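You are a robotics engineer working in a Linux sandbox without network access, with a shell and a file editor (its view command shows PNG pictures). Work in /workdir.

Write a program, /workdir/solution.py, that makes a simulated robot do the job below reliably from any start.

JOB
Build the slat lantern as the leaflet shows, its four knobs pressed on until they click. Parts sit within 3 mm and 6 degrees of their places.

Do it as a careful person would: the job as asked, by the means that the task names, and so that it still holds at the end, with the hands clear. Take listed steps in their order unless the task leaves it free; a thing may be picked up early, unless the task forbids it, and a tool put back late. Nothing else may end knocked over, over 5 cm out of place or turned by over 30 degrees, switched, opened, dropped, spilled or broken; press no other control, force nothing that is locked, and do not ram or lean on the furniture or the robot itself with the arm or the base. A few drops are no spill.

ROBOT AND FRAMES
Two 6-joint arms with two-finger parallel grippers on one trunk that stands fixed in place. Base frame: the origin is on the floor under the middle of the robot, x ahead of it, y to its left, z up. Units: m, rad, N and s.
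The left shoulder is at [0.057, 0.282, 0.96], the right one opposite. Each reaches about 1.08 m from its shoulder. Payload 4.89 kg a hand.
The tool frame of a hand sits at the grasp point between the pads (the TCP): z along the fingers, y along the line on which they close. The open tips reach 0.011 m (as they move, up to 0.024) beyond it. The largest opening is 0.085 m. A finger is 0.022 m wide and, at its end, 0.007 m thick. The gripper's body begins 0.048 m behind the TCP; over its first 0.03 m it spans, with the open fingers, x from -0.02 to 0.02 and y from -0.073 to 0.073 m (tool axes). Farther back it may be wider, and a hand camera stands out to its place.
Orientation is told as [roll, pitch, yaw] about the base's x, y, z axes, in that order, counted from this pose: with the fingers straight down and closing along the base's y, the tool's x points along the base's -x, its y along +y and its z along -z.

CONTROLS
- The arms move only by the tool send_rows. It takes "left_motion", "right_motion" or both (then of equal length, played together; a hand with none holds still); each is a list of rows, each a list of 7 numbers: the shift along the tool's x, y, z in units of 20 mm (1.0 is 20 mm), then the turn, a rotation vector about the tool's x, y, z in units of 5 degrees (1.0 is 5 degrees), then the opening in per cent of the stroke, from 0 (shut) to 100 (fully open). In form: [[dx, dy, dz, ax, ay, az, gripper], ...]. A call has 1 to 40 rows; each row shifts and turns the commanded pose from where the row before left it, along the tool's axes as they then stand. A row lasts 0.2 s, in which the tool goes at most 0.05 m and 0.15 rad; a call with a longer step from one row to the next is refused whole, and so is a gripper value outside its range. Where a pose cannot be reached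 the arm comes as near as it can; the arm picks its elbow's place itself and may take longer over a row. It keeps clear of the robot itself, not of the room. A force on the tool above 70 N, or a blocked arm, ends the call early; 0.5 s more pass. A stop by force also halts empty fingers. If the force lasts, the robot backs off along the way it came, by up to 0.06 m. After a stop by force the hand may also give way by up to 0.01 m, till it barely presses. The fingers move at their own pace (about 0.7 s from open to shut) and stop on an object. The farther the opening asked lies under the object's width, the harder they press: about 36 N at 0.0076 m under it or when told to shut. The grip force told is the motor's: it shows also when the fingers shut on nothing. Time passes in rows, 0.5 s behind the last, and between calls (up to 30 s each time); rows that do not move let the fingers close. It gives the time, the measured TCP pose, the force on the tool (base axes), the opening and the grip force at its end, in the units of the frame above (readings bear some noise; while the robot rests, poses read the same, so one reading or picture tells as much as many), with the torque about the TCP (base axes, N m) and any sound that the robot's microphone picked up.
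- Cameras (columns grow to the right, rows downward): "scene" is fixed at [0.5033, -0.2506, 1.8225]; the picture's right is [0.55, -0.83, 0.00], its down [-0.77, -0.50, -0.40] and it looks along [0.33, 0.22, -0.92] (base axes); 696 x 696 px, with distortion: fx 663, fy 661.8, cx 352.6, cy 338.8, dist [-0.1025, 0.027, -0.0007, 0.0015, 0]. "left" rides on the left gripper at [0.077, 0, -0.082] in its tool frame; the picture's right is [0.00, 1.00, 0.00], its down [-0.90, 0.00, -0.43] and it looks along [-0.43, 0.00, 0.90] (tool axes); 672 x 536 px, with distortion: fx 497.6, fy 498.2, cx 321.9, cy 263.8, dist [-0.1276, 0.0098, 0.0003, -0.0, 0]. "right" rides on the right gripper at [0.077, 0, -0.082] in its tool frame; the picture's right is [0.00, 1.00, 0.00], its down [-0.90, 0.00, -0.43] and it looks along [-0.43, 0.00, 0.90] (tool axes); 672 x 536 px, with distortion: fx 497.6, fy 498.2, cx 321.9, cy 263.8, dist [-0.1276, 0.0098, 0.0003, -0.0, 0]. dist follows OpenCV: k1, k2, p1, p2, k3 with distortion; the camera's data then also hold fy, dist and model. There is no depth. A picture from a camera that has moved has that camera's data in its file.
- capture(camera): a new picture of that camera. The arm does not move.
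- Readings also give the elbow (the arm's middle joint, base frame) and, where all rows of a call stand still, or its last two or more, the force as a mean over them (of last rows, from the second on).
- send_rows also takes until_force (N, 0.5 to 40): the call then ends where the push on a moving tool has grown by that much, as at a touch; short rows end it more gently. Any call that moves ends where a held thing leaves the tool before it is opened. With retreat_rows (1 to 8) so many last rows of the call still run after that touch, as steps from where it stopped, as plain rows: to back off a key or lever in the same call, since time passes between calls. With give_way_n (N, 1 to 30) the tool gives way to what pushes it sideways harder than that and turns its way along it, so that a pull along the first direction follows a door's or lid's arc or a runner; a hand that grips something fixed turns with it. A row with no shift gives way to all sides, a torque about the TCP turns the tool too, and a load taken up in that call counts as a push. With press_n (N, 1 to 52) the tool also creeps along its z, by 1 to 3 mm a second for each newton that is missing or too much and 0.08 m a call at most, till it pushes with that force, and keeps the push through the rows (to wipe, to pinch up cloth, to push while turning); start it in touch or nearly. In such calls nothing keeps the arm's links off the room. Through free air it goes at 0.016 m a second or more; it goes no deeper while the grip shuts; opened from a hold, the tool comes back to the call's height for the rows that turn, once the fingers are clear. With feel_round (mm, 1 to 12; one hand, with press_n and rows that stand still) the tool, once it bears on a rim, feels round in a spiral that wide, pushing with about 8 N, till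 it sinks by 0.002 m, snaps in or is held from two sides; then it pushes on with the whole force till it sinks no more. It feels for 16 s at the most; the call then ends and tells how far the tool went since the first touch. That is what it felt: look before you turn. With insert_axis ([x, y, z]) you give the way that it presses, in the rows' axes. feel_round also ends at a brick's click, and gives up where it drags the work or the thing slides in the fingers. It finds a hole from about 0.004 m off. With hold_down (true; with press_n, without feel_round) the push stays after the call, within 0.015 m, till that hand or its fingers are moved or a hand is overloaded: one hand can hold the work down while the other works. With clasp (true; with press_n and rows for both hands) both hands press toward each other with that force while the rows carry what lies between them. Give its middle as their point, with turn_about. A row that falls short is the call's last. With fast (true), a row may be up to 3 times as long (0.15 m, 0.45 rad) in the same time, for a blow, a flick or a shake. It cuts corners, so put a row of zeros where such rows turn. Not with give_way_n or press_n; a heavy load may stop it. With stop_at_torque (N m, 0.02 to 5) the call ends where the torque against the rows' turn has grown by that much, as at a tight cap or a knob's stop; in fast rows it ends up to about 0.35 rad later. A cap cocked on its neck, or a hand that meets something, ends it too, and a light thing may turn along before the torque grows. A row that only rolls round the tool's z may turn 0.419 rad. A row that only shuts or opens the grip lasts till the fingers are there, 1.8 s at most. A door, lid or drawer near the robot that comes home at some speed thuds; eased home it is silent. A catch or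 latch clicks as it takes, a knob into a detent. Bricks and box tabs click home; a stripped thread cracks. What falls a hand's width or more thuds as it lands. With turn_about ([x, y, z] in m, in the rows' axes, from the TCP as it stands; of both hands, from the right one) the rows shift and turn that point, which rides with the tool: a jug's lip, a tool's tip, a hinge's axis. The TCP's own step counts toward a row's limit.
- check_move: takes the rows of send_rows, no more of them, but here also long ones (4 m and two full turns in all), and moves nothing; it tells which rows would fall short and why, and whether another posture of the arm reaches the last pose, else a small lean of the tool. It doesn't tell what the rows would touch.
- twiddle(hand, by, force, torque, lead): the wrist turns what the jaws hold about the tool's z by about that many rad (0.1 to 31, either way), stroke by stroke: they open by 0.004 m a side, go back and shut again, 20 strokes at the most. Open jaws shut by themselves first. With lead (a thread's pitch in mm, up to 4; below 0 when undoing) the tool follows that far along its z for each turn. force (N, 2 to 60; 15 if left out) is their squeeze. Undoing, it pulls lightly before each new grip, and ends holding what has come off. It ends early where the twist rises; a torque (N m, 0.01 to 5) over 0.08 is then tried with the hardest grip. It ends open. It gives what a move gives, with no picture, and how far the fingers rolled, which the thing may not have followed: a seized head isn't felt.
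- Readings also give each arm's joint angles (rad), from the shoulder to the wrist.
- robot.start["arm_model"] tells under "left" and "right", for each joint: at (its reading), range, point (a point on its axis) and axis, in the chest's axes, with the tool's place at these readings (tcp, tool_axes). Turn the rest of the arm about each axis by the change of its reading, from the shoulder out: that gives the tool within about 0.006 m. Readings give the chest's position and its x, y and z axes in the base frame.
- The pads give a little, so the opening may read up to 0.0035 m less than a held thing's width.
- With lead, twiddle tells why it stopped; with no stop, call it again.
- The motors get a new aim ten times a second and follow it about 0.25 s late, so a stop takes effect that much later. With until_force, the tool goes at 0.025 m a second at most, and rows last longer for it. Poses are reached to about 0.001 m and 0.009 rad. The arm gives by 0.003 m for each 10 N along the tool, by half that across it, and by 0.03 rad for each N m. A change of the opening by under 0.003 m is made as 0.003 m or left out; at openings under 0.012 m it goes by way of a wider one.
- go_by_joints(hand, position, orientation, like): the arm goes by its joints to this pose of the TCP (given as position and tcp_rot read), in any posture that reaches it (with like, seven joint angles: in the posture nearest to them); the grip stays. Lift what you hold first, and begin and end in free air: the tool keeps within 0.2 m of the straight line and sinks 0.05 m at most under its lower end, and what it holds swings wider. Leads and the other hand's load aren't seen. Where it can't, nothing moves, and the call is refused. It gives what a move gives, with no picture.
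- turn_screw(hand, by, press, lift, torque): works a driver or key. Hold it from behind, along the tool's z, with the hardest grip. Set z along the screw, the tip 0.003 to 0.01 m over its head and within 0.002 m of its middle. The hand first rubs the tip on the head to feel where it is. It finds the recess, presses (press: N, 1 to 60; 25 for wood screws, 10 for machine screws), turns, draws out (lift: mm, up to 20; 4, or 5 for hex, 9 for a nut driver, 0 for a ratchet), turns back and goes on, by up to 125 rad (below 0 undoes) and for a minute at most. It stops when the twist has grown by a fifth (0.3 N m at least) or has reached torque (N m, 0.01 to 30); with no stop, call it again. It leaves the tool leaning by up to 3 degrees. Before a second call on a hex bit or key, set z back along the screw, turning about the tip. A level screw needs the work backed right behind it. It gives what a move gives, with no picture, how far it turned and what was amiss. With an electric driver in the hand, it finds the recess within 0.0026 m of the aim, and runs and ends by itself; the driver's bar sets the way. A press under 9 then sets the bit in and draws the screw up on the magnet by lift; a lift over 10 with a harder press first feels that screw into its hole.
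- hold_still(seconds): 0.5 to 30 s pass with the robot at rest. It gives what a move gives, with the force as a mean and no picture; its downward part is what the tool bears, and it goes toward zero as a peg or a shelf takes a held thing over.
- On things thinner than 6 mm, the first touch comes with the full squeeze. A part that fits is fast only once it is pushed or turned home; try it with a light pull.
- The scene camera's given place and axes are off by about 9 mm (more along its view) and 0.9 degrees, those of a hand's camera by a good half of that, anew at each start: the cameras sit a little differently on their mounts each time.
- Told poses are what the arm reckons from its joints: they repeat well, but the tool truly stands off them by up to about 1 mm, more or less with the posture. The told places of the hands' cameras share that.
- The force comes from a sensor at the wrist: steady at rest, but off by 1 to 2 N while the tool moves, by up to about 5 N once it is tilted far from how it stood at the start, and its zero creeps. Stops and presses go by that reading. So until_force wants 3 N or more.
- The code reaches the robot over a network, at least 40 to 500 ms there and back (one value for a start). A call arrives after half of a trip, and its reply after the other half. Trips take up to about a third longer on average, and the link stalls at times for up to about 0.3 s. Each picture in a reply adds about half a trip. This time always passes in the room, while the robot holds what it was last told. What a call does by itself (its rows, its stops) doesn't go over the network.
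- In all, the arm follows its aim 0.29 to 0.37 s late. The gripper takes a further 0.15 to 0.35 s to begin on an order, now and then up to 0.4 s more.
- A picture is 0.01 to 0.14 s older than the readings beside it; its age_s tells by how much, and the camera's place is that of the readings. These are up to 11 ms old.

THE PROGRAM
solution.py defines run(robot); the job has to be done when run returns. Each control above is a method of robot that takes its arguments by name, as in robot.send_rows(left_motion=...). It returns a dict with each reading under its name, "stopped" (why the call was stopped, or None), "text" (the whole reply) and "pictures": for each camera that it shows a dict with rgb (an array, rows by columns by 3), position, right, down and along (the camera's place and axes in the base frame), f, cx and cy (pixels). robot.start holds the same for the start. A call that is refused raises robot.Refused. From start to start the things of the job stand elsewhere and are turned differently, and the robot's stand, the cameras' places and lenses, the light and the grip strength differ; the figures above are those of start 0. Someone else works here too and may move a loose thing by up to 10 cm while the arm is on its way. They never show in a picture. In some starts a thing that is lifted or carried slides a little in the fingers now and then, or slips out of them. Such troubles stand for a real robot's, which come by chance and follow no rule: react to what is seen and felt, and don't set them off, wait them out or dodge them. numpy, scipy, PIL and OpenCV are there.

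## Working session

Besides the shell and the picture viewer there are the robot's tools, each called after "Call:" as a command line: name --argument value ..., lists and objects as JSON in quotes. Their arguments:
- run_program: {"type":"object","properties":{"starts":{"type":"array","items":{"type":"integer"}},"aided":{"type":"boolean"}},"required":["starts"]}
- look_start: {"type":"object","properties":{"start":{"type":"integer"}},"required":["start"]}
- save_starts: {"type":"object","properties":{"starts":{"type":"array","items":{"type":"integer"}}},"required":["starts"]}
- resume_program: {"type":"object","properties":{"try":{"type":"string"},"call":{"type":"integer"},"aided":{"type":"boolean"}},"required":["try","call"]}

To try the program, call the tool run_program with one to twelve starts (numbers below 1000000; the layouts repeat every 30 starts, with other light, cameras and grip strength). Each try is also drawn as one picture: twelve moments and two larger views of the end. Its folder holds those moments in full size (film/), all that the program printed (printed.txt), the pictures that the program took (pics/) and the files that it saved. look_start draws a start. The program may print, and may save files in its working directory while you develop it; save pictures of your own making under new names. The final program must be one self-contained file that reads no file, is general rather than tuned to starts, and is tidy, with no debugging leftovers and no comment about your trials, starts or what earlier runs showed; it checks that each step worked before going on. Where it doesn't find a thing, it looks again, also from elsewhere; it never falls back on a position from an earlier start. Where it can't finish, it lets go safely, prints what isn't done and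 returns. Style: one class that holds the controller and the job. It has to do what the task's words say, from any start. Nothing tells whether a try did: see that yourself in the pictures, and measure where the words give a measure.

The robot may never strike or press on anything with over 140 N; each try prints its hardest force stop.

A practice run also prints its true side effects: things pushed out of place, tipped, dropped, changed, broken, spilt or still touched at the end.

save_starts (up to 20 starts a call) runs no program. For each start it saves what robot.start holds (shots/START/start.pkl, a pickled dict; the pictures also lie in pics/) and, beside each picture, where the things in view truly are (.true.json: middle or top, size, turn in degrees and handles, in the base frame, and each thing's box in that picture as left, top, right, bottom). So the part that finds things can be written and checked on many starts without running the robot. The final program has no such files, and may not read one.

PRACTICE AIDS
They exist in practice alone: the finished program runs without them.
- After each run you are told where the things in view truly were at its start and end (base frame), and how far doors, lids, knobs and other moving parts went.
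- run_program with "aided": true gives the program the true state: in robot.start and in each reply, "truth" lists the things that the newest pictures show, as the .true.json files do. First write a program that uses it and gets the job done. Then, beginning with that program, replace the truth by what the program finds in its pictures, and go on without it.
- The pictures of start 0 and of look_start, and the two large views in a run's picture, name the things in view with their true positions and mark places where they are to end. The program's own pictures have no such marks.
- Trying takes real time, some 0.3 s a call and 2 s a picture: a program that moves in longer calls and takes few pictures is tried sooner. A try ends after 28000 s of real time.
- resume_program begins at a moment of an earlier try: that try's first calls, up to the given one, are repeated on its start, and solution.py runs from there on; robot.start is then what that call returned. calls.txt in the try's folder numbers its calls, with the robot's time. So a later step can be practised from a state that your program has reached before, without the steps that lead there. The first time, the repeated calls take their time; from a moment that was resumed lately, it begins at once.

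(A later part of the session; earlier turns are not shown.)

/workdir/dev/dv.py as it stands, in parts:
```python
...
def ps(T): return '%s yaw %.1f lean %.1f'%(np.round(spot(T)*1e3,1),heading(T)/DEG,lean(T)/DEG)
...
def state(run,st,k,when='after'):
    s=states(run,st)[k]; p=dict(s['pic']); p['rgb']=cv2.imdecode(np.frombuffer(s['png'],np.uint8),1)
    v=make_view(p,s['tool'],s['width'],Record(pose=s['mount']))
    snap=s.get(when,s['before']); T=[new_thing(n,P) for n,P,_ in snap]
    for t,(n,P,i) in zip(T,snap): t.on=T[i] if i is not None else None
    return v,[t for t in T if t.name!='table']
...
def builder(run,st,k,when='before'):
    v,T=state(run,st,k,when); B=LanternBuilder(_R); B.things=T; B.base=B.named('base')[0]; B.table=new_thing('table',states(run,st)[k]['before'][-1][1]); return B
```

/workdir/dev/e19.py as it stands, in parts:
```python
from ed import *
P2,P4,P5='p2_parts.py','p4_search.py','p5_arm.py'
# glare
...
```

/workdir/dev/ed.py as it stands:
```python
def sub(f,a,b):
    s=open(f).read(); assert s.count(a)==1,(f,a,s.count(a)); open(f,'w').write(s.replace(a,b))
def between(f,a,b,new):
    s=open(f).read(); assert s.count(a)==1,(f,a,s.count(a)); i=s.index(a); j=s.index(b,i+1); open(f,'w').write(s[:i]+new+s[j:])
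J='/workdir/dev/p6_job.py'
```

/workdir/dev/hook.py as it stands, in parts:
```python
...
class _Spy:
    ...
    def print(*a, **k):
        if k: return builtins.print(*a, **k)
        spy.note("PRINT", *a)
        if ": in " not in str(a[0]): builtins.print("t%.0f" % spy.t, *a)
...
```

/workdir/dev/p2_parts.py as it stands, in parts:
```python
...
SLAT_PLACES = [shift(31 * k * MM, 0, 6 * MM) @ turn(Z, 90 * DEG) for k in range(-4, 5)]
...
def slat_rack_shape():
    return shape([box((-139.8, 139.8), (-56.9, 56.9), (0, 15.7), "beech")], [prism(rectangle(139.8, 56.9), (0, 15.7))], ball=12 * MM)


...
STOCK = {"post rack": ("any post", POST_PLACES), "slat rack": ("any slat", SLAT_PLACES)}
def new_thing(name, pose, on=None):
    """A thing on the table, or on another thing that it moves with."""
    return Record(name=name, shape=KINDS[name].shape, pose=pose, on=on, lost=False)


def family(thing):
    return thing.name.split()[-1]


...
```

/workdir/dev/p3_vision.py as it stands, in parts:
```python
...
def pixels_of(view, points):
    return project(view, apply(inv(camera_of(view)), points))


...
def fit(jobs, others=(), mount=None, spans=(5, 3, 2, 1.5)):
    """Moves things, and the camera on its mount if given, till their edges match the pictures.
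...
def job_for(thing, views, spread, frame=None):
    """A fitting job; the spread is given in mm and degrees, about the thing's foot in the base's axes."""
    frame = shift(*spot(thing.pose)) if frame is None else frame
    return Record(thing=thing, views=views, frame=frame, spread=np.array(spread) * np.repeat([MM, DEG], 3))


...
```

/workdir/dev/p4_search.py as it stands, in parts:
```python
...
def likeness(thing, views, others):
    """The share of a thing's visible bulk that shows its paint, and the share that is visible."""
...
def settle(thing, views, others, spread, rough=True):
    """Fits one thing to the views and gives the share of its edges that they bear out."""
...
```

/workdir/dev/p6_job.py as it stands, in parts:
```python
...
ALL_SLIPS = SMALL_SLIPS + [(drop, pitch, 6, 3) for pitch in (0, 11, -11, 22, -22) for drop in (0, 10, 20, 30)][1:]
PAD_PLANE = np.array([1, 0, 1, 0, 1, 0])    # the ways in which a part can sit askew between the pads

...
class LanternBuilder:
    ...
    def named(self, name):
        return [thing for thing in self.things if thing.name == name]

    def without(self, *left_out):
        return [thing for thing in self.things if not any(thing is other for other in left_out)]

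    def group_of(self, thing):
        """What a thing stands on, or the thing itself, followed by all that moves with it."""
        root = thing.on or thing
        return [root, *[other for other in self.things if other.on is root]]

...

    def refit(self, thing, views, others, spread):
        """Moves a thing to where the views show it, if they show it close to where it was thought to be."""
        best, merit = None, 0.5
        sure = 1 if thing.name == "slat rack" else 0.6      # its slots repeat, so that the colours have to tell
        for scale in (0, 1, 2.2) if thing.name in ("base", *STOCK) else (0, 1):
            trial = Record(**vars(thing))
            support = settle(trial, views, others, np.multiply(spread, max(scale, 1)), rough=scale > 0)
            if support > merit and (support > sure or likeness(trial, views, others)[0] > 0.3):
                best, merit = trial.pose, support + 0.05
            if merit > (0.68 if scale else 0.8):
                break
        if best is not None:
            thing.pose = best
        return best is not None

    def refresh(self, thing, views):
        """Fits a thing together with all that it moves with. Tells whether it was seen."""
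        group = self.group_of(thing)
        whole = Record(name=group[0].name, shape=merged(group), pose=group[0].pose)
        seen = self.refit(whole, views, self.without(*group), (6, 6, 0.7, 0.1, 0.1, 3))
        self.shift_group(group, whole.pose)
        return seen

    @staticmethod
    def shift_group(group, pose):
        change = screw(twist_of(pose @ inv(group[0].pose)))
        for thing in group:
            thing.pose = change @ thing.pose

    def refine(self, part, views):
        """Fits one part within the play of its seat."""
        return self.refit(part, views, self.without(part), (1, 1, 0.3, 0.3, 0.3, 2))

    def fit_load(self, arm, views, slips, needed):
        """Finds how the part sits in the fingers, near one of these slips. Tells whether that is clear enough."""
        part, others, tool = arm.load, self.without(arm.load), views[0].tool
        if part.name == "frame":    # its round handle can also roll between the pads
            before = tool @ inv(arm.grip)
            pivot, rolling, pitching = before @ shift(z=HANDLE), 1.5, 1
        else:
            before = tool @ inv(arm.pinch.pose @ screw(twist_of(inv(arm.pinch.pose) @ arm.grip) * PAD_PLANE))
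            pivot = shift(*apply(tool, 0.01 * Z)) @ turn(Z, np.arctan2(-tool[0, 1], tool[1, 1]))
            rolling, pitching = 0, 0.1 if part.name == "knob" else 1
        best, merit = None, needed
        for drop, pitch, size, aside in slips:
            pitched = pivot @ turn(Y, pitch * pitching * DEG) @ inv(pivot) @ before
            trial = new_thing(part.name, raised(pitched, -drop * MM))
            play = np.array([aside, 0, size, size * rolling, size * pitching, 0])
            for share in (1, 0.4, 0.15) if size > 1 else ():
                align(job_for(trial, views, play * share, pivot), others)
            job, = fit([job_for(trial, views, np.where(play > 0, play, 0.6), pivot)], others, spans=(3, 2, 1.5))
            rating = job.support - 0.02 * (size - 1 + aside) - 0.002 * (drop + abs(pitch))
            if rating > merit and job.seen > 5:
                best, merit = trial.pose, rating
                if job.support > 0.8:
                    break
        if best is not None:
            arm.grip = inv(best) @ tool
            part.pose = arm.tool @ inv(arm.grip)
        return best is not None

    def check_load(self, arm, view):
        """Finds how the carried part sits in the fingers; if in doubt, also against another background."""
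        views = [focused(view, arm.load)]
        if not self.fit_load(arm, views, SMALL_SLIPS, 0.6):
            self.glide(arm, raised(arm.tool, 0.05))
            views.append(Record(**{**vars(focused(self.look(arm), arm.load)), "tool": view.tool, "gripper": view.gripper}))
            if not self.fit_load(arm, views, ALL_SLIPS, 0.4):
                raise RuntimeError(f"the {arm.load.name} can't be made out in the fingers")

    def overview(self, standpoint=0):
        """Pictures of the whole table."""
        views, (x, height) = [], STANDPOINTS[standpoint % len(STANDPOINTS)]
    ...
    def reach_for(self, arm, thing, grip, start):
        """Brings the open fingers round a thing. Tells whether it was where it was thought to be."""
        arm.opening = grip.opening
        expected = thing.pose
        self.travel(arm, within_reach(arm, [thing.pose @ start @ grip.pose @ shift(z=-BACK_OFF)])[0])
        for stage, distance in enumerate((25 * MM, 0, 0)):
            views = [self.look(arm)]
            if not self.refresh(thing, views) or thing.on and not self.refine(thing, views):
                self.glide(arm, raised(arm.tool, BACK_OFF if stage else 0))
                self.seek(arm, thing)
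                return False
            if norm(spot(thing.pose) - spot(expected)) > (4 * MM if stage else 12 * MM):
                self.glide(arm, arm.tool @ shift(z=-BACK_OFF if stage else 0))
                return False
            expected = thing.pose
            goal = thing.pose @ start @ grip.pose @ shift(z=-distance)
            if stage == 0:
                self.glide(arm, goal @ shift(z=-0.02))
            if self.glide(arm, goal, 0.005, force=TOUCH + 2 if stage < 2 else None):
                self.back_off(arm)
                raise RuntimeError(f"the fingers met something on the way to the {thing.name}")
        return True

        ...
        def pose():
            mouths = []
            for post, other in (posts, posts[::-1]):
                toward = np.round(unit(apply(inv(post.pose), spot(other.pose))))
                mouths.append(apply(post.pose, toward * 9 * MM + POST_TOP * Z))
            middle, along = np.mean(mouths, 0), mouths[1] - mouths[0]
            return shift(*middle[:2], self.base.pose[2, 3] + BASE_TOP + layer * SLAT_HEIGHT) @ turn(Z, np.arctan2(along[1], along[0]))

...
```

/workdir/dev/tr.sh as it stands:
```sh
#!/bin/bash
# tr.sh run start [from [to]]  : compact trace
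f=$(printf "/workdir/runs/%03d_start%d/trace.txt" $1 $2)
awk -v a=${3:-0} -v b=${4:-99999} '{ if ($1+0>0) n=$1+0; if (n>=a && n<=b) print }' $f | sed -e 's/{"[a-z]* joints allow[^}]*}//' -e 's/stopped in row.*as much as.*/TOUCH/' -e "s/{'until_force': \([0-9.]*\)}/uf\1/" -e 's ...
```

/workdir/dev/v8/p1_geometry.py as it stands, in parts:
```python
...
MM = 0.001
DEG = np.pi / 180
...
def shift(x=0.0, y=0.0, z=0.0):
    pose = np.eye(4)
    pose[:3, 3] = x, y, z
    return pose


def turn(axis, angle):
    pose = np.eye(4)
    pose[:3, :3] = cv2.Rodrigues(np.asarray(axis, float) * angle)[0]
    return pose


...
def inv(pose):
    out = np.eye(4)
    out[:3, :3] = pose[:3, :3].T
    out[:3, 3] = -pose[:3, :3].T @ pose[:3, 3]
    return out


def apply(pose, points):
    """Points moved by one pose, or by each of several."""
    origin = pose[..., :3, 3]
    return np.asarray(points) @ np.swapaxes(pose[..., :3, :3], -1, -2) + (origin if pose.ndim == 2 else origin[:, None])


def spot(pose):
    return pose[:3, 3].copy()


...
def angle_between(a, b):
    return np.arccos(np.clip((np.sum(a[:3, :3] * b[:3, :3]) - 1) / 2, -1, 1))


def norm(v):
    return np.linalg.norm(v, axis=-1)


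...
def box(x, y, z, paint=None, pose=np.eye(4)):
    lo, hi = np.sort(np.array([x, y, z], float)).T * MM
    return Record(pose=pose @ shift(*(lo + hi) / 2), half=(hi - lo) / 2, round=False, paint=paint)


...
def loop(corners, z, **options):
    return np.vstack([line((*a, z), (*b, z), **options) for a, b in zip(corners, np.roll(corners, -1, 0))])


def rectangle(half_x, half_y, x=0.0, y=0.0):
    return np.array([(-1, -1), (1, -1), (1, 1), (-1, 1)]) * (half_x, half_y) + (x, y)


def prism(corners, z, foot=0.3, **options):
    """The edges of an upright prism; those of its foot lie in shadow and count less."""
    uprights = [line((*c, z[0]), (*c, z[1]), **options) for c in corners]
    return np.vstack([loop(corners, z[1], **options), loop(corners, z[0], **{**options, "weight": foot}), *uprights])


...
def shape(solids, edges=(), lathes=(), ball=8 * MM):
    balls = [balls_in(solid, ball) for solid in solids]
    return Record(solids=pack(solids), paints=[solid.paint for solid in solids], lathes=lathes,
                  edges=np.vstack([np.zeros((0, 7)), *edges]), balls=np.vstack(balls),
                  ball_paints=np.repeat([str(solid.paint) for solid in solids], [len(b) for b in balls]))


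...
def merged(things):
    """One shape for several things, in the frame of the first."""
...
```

```bash
cd /workdir/dev; cat > t69.py <<'E'
from dv import *
def rack_shape(w,l): return shape([box((-139.8, 139.8), (-56.9, 56.9), (0, 15.7), "beech")], [prism(rectangle(139.8, 56.9), (0, 15.7)),*[loop(rectangle(w,l,31*k),15.7,step=3) for k in range(-4,5)]], ball=12 * MM)
for run,st,ks in ((26,102,(242,243,244)),(27,118,(117,118,122))):
    V=[state(run,st,k,'before') for k in ks]; T=V[0][1]; V=[v for v,_ in V]
    r=[t for t in T if t.name=='slat rack'][0]; O=[t for t in T if t is not r]
    for v in V:
        t=Record(name='slat rack',shape=rack_shape(3.65,49),pose=r.pose); job,=fit([job_for(t,[v],(3,3,.7,.1,.1,2))],O); e=job.edges[0]
        P=e.points*1e3; slot=(abs(P[:,1])<50)&(abs(P[:,0])<130); dx=(P[:,0]+15.5)%31-15.5
        out=[]
        for m,d in ((slot&(abs(dx)>3.6),np.c_[np.sign(dx),0*dx,0*dx]),(slot&(abs(P[:,1])>48.9),np.c_[0*dx,np.sign(P[:,1]),0*dx])):
            g=((pixels_of(v,apply(t.pose,e.points+d*MM))-pixels_of(v,apply(t.pose,e.points)))*e.normals).sum(1); m=m&(e.trust>.3)
            out.append(round(float(np.median(e.miss[m]/g[m])),2) if m.any() else None)
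        print(st,'%.2f'%job.support,np.round((spot(t.pose)-spot(r.pose))*1e3,1),out)
E
python t69.py
```

```text
102 0.87 [-0.8 -0.1 -0.9] [0.3, 0.9]
102 0.98 [-1.4 -0.7 -0.4] [0.36, 0.82]
102 0.93 [-1.3 -0.7  0. ] [0.43, 0.71]
118 0.55 [-0.4 -0.1 -0.2] [0.12, 0.79]
118 0.70 [ 0.4 -0.3 -0.5] [0.3, 0.8]
118 0.65 [ 0.2 -0.4 -0. ] [0.02, 0.52]
```

```bash
cd /workdir/dev; cat > e21.py <<'E'
from ed import *
P2='p2_parts.py'
sub(P2,'''    return shape([box((-139.8, 139.8), (-56.9, 56.9), (0, 15.7), "beech")], [prism(rectangle(139.8, 56.9), (0, 15.7))], ball=12 * MM)
''','''    slots = [loop(rectangle(4, 49.8, place[0, 3] / MM), 15.7, step=6) for place in SLAT_PLACES]
    return shape([box((-139.8, 139.8), (-56.9, 56.9), (0, 15.7), "beech")],
                 [prism(rectangle(139.8, 56.9), (0, 15.7)), *slots], ball=12 * MM)
''')
between(J,'''    def refit(self, thing, views, others, spread):''','''    @staticmethod
    def shift_group''','''    @staticmethod
    def refit(thing, views, others, spread):
        """Moves a thing to where the views show it, close to where it was thought to be. Gives its support, or 0."""
        best, merit = None, 0.5
        sure = 1 if thing.name == "slat rack" else 0.6      # its slots repeat, so that the colours have to tell
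        for scale in (0, 1, 2.2) if thing.name in ("base", *STOCK) else (0, 1):
            trial = Record(**vars(thing))
            support = settle(trial, views, others, np.multiply(spread, max(scale, 1)), rough=scale > 0)
            if support > merit and (support > sure or likeness(trial, views, others)[0] > 0.3):
                best, merit = trial.pose, support + 0.05
            if merit > (0.68 if scale else 0.8):
                break
        if best is None:
            return 0
        thing.pose = best
        return merit - 0.05

    def refresh(self, thing, views):
        """Fits a thing together with all that it moves with. Tells whether it was seen."""
        group = self.group_of(thing)
        for last in (False, True):
            whole = Record(name=group[0].name, shape=merged(group), pose=group[0].pose)
            support = self.refit(whole, views, self.without(*group), ON_TABLE)
            if last or support > 0.85 or whole.name != "slat rack" or not self.read_leans(group, views):
                break
        self.shift_group(group, whole.pose)
        return support > 0

    def read_leans(self, group, views):
        """Fits the slat rack by itself, and then its slats, which lean once knocked. Tells whether any leans anew."""
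        bare, pivot, anew = Record(**vars(group[0])), shift(z=5 * MM), False
        if self.refit(bare, views, self.without(group[0]), ON_TABLE):
            self.shift_group(group, bare.pose)
            for slat in itertools.filterfalse(fallen, group[1:]):
                turns = [0, *(np.array([0, 11, -11]) * DEG - np.arcsin(slat.pose[2, 1]))]
                options = [new_thing(slat.name, slat.pose @ pivot @ turn(X, angle) @ inv(pivot)) for angle in turns]
                present, *supports = [settle(option, views, self.without(slat), IN_SEAT, False) for option in options]
                if max(supports) > max(present + 0.15, 0.7):
                    slat.pose, anew = options[1 + np.argmax(supports)].pose, True
        return anew

''')
sub(J,'''        return self.refit(part, views, self.without(part), (1, 1, 0.3, 0.3, 0.3, 2))''','''        return self.refit(part, views, self.without(part), IN_SEAT) > 0''')
sub(J,'''PAD_PLANE =''','''ON_TABLE, IN_SEAT = (6, 6, 0.7, 0.1, 0.1, 3), (1, 1, 0.3, 0.3, 0.3, 2)      # spreads for fitting
PAD_PLANE =''')
sub(J,'''            if norm(spot(thing.pose) - spot(expected)) > (4 * MM if stage else 12 * MM):''','''            moved = norm(spot(thing.pose) - spot(expected)) + 0.1 * angle_between(thing.pose, expected)
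            if moved > (6 * MM if stage else 16 * MM):''')
E
python e21.py; cat > t70.py <<'E'
from dv import *
def seq(run,st,ks):
    B=builder(run,st,ks[0]); r=B.named('slat rack')[0]
    for k in ks:
        v,T=state(run,st,k,'before'); r0=[t for t in T if t.name=='slat rack'][0]; t0=time.time()
        held=[t for t in B.things if family(t)=='slat' and not t.on]
        for h in held: h.pose=min([t for t in T if t.name==h.name and not t.on] or [h],key=lambda t:0).pose
        ok=B.refresh(r,[v]); g=B.group_of(r); w=Record(name='x',shape=merged(g),pose=r.pose)
        print(st,k,ok,ps(r.pose),'%.2f'%settle(w,[v],B.without(*g),(.1,)*6,False),[round(np.arcsin(s.pose[2,1])/DEG) for s in g[1:]],'%.1fs'%(time.time()-t0))
if __name__=='__main__':
    seq(27,118,[115,116,117,118,119,120,122,123,124,126,129]); seq(27,117,[131,132,133]); seq(26,99,[117,118,119])
E
OMP_NUM_THREADS=1 python t70.py; W=190 ./tr.sh 27 119 | awk '/DROP knob row 19/{f=1} f' | grep "LOOK\|FOUND\|PRINT\|TAKE\|refit knob" | sed -e 's/install\/bring\/step\///' | cut -c1-150 | sed -n 1,24p
```

```text
118 115 True [768.5 107.9 740.3] yaw -3.7 lean 0.2 0.77 [0, 0, 0, 0] 0.5s
118 116 True [768.4 108.3 740.3] yaw -3.8 lean 0.2 0.89 [0, 0, 0, -11] 0.5s
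118 117 True [768.8 107.8 739.9] yaw -3.6 lean 0.2 0.95 [0, 0, 0, -11] 0.1s
118 118 True [768.9 107.9 740.1] yaw -3.5 lean 0.2 0.93 [0, 0, -11, -11] 0.6s
118 119 True [768.7 107.8 740.3] yaw -3.6 lean 0.1 0.99 [0, 0, -11, -11] 0.1s
118 120 True [768.6 107.7 740.1] yaw -3.5 lean 0.1 0.99 [0, 0, -11, -11] 0.1s
118 122 True [768.7 107.8 740.3] yaw -3.6 lean 0.0 0.97 [0, 0, -11, -11] 0.1s
118 123 True [769.1 108.  740.5] yaw -3.5 lean 0.0 0.84 [0, 0, -11, -11] 0.2s
118 124 True [768.7 107.7 740.4] yaw -3.4 lean 0.0 0.94 [0, 0, -11, -11] 0.1s
118 126 True [768.9 107.8 739.9] yaw -3.5 lean 0.1 0.89 [0, -11, -11, -11] 0.7s
118 129 True [769.  107.8 740.1] yaw -3.5 lean 0.1 0.84 [0, -11, -11, -11] 0.2s
117 131 True [825.8 220.6 739.3] yaw 9.3 lean 0.2 0.59 [0, 0, 0, 0, 0, 0, 0] 0.9s
117 132 True [825.2 220.6 739.4] yaw 9.3 lean 0.1 0.54 [0, 0, 0, 0, 0, 0, 0] 0.8s
117 133 False [825.2 220.6 739.4] yaw 9.3 lean 0.1 0.49 [0, 0, 0, 0, 0, 0, 0] 0.7s
99 117 True [822.9 161.5 740.4] yaw -1.9 lean 0.1 0.96 [11, 0, 0, 0, 0, 0] 0.5s
99 118 True [823.1 161.7 740.7] yaw -2.0 lean 0.2 0.94 [11, 0, 0, 0, 0, 0] 0.1s
99 119 True [822.9 161.6 740.6] yaw -1.9 lean 0.2 0.87 [11, 0, 0, 0, 0, 0] 0.1s
PRINT DROP knob row 19/21 [712.0,-93.0,954.0]
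PRINT the knob has slipped out of the fingers
PRINT looking for the knob
719 LOOK#193 right carry/locate/glances/peer
721 LOOK#194 right carry/locate/glances/peer
723 LOOK#195 right carry/locate/glances/peer
 FOUND knob ([961.2,-256.5,749.5],'z',[-0.96,-0.28,0.0],'x',[-0.0,-0.0,-1.0]) 0.85/24
PRINT the knob can't be taken up
PRINT the knob can't be taken up
726 LOOK#196 left install/bring/review/overview
728 LOOK#197 left install/bring/review/overview
731 LOOK#198 right install/bring/review/overview
733 LOOK#199 right install/bring/review/overview
 refit knob d [-0.0,-0.0,0.0] [0.0,0.0,0.0] sup 0.49/153 0.48/153
 refit knob d [0.39,0.05,-0.17] [0.0,0.0,0.0] sup 0.88/134
 refit knob d [-0.63,-0.25,0.57] [-0.0,-0.0,0.0] sup 1.00/134
PRINT looking for the knob
735 LOOK#200 right install/bring/review/seek/locate/glances/peer
737 LOOK#201 right install/bring/review/seek/locate/glances/peer
739 LOOK#202 right install/bring/review/seek/locate/glances/peer
 FOUND knob ([960.0,-254.7,750.9],'z',[-0.88,-0.47,0.0],'x',[-0.0,-0.0,-1.0]) 1.00/134
 TAKE knob right w26 tilt 40->28 a spare place cost 2.8
741 LOOK#203 right put_right/carry/take/take/reach_for
 refit knob d [-0.39,0.12,-0.09] [-0.0,0.0,-1.11] sup 0.83/86
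```

```bash
cd /workdir/dev; ls; wc -l p?_*.py; cat mk.sh; cat t70.py; cat t51.py
```

```text
dv.py
e1.py
e10.py
e11.py
e12.py
e13.py
e14.py
e15.py
e16.py
e17.py
e18.py
e19.py
e2.py
e20.py
e21.py
e3.py
e4.py
e5.py
e6.py
e7.py
ed.py
ex4.py
ex_lib.py
hook.py
layouts.pkl
mk.sh
mock.py
mock2.py
mock3.py
near.py
old
ortho.py
p1_geometry.py
p2_parts.py
p3_vision.py
p4_search.py
p5.v5.bak
p5_arm.py
p6_job.py
p6_job.v4.bak
p6_job.v5.bak
p6_job.v7.bak
res.py
scen.py
scen2.py
sup.py
sv.py
t10.py
t11.py
t12.py
t13.out
t13.py
t14.py
t15.py
t20.py
t21.py
t22.py
t23.py
t24.py
t25.py
t26.py
t27.py
t28.py
t30.py
t31.py
t32.py
t33.py
t40.py
t41.py
t42.py
t43.py
t44.py
t45.py
t46.py
t47.py
t48.py
t49.py
t50.py
t51.py
t52.py
t53.py
t54.py
t55.py
t56.py
t57.py
t58.py
t59.py
t60.py
t61.py
t62.py
t63.py
t64.py
t65.py
t66.py
t67.py
t68.py
t69.py
t70.py
t8.py
t9.py
tr.sh
util.py
v7
v8
   244 p1_geometry.py
   199 p2_parts.py
   208 p3_vision.py
   345 p4_search.py
   245 p5_arm.py
   945 p6_job.py
  2186 total
#!/bin/bash
cd /workdir/dev
if [ "$1" = final ]; then cat p[1-9]_*.py > ../solution.py; else cat p[1-9]_*.py hook.py > ../solution.py; fi
python -m py_compile ../solution.py && wc -l ../solution.py
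from dv import *
def seq(run,st,ks):
    B=builder(run,st,ks[0]); r=B.named('slat rack')[0]
    for k in ks:
        v,T=state(run,st,k,'before'); r0=[t for t in T if t.name=='slat rack'][0]; t0=time.time()
        held=[t for t in B.things if family(t)=='slat' and not t.on]
        for h in held: h.pose=min([t for t in T if t.name==h.name and not t.on] or [h],key=lambda t:0).pose
        ok=B.refresh(r,[v]); g=B.group_of(r); w=Record(name='x',shape=merged(g),pose=r.pose)
        print(st,k,ok,ps(r.pose),'%.2f'%settle(w,[v],B.without(*g),(.1,)*6,False),[round(np.arcsin(s.pose[2,1])/DEG) for s in g[1:]],'%.1fs'%(time.time()-t0))
if __name__=='__main__':
    seq(27,118,[115,116,117,118,119,120,122,123,124,126,129]); seq(27,117,[131,132,133]); seq(26,99,[117,118,119])
from dv import *
# full pictures: t51.py run st:k ...
run=int(sys.argv[1]); ims=[]
for a in sys.argv[2:]:
    st,k=map(int,a.split(':')); v,T=state(run,st,k); im=draw(v,T,1,.85); cv2.putText(im,f'{st}#{k}',(5,25),0,.8,(255,0,255),2); ims.append(im)
mosaic(ims,3,'../tmp/a.png',.75)
```

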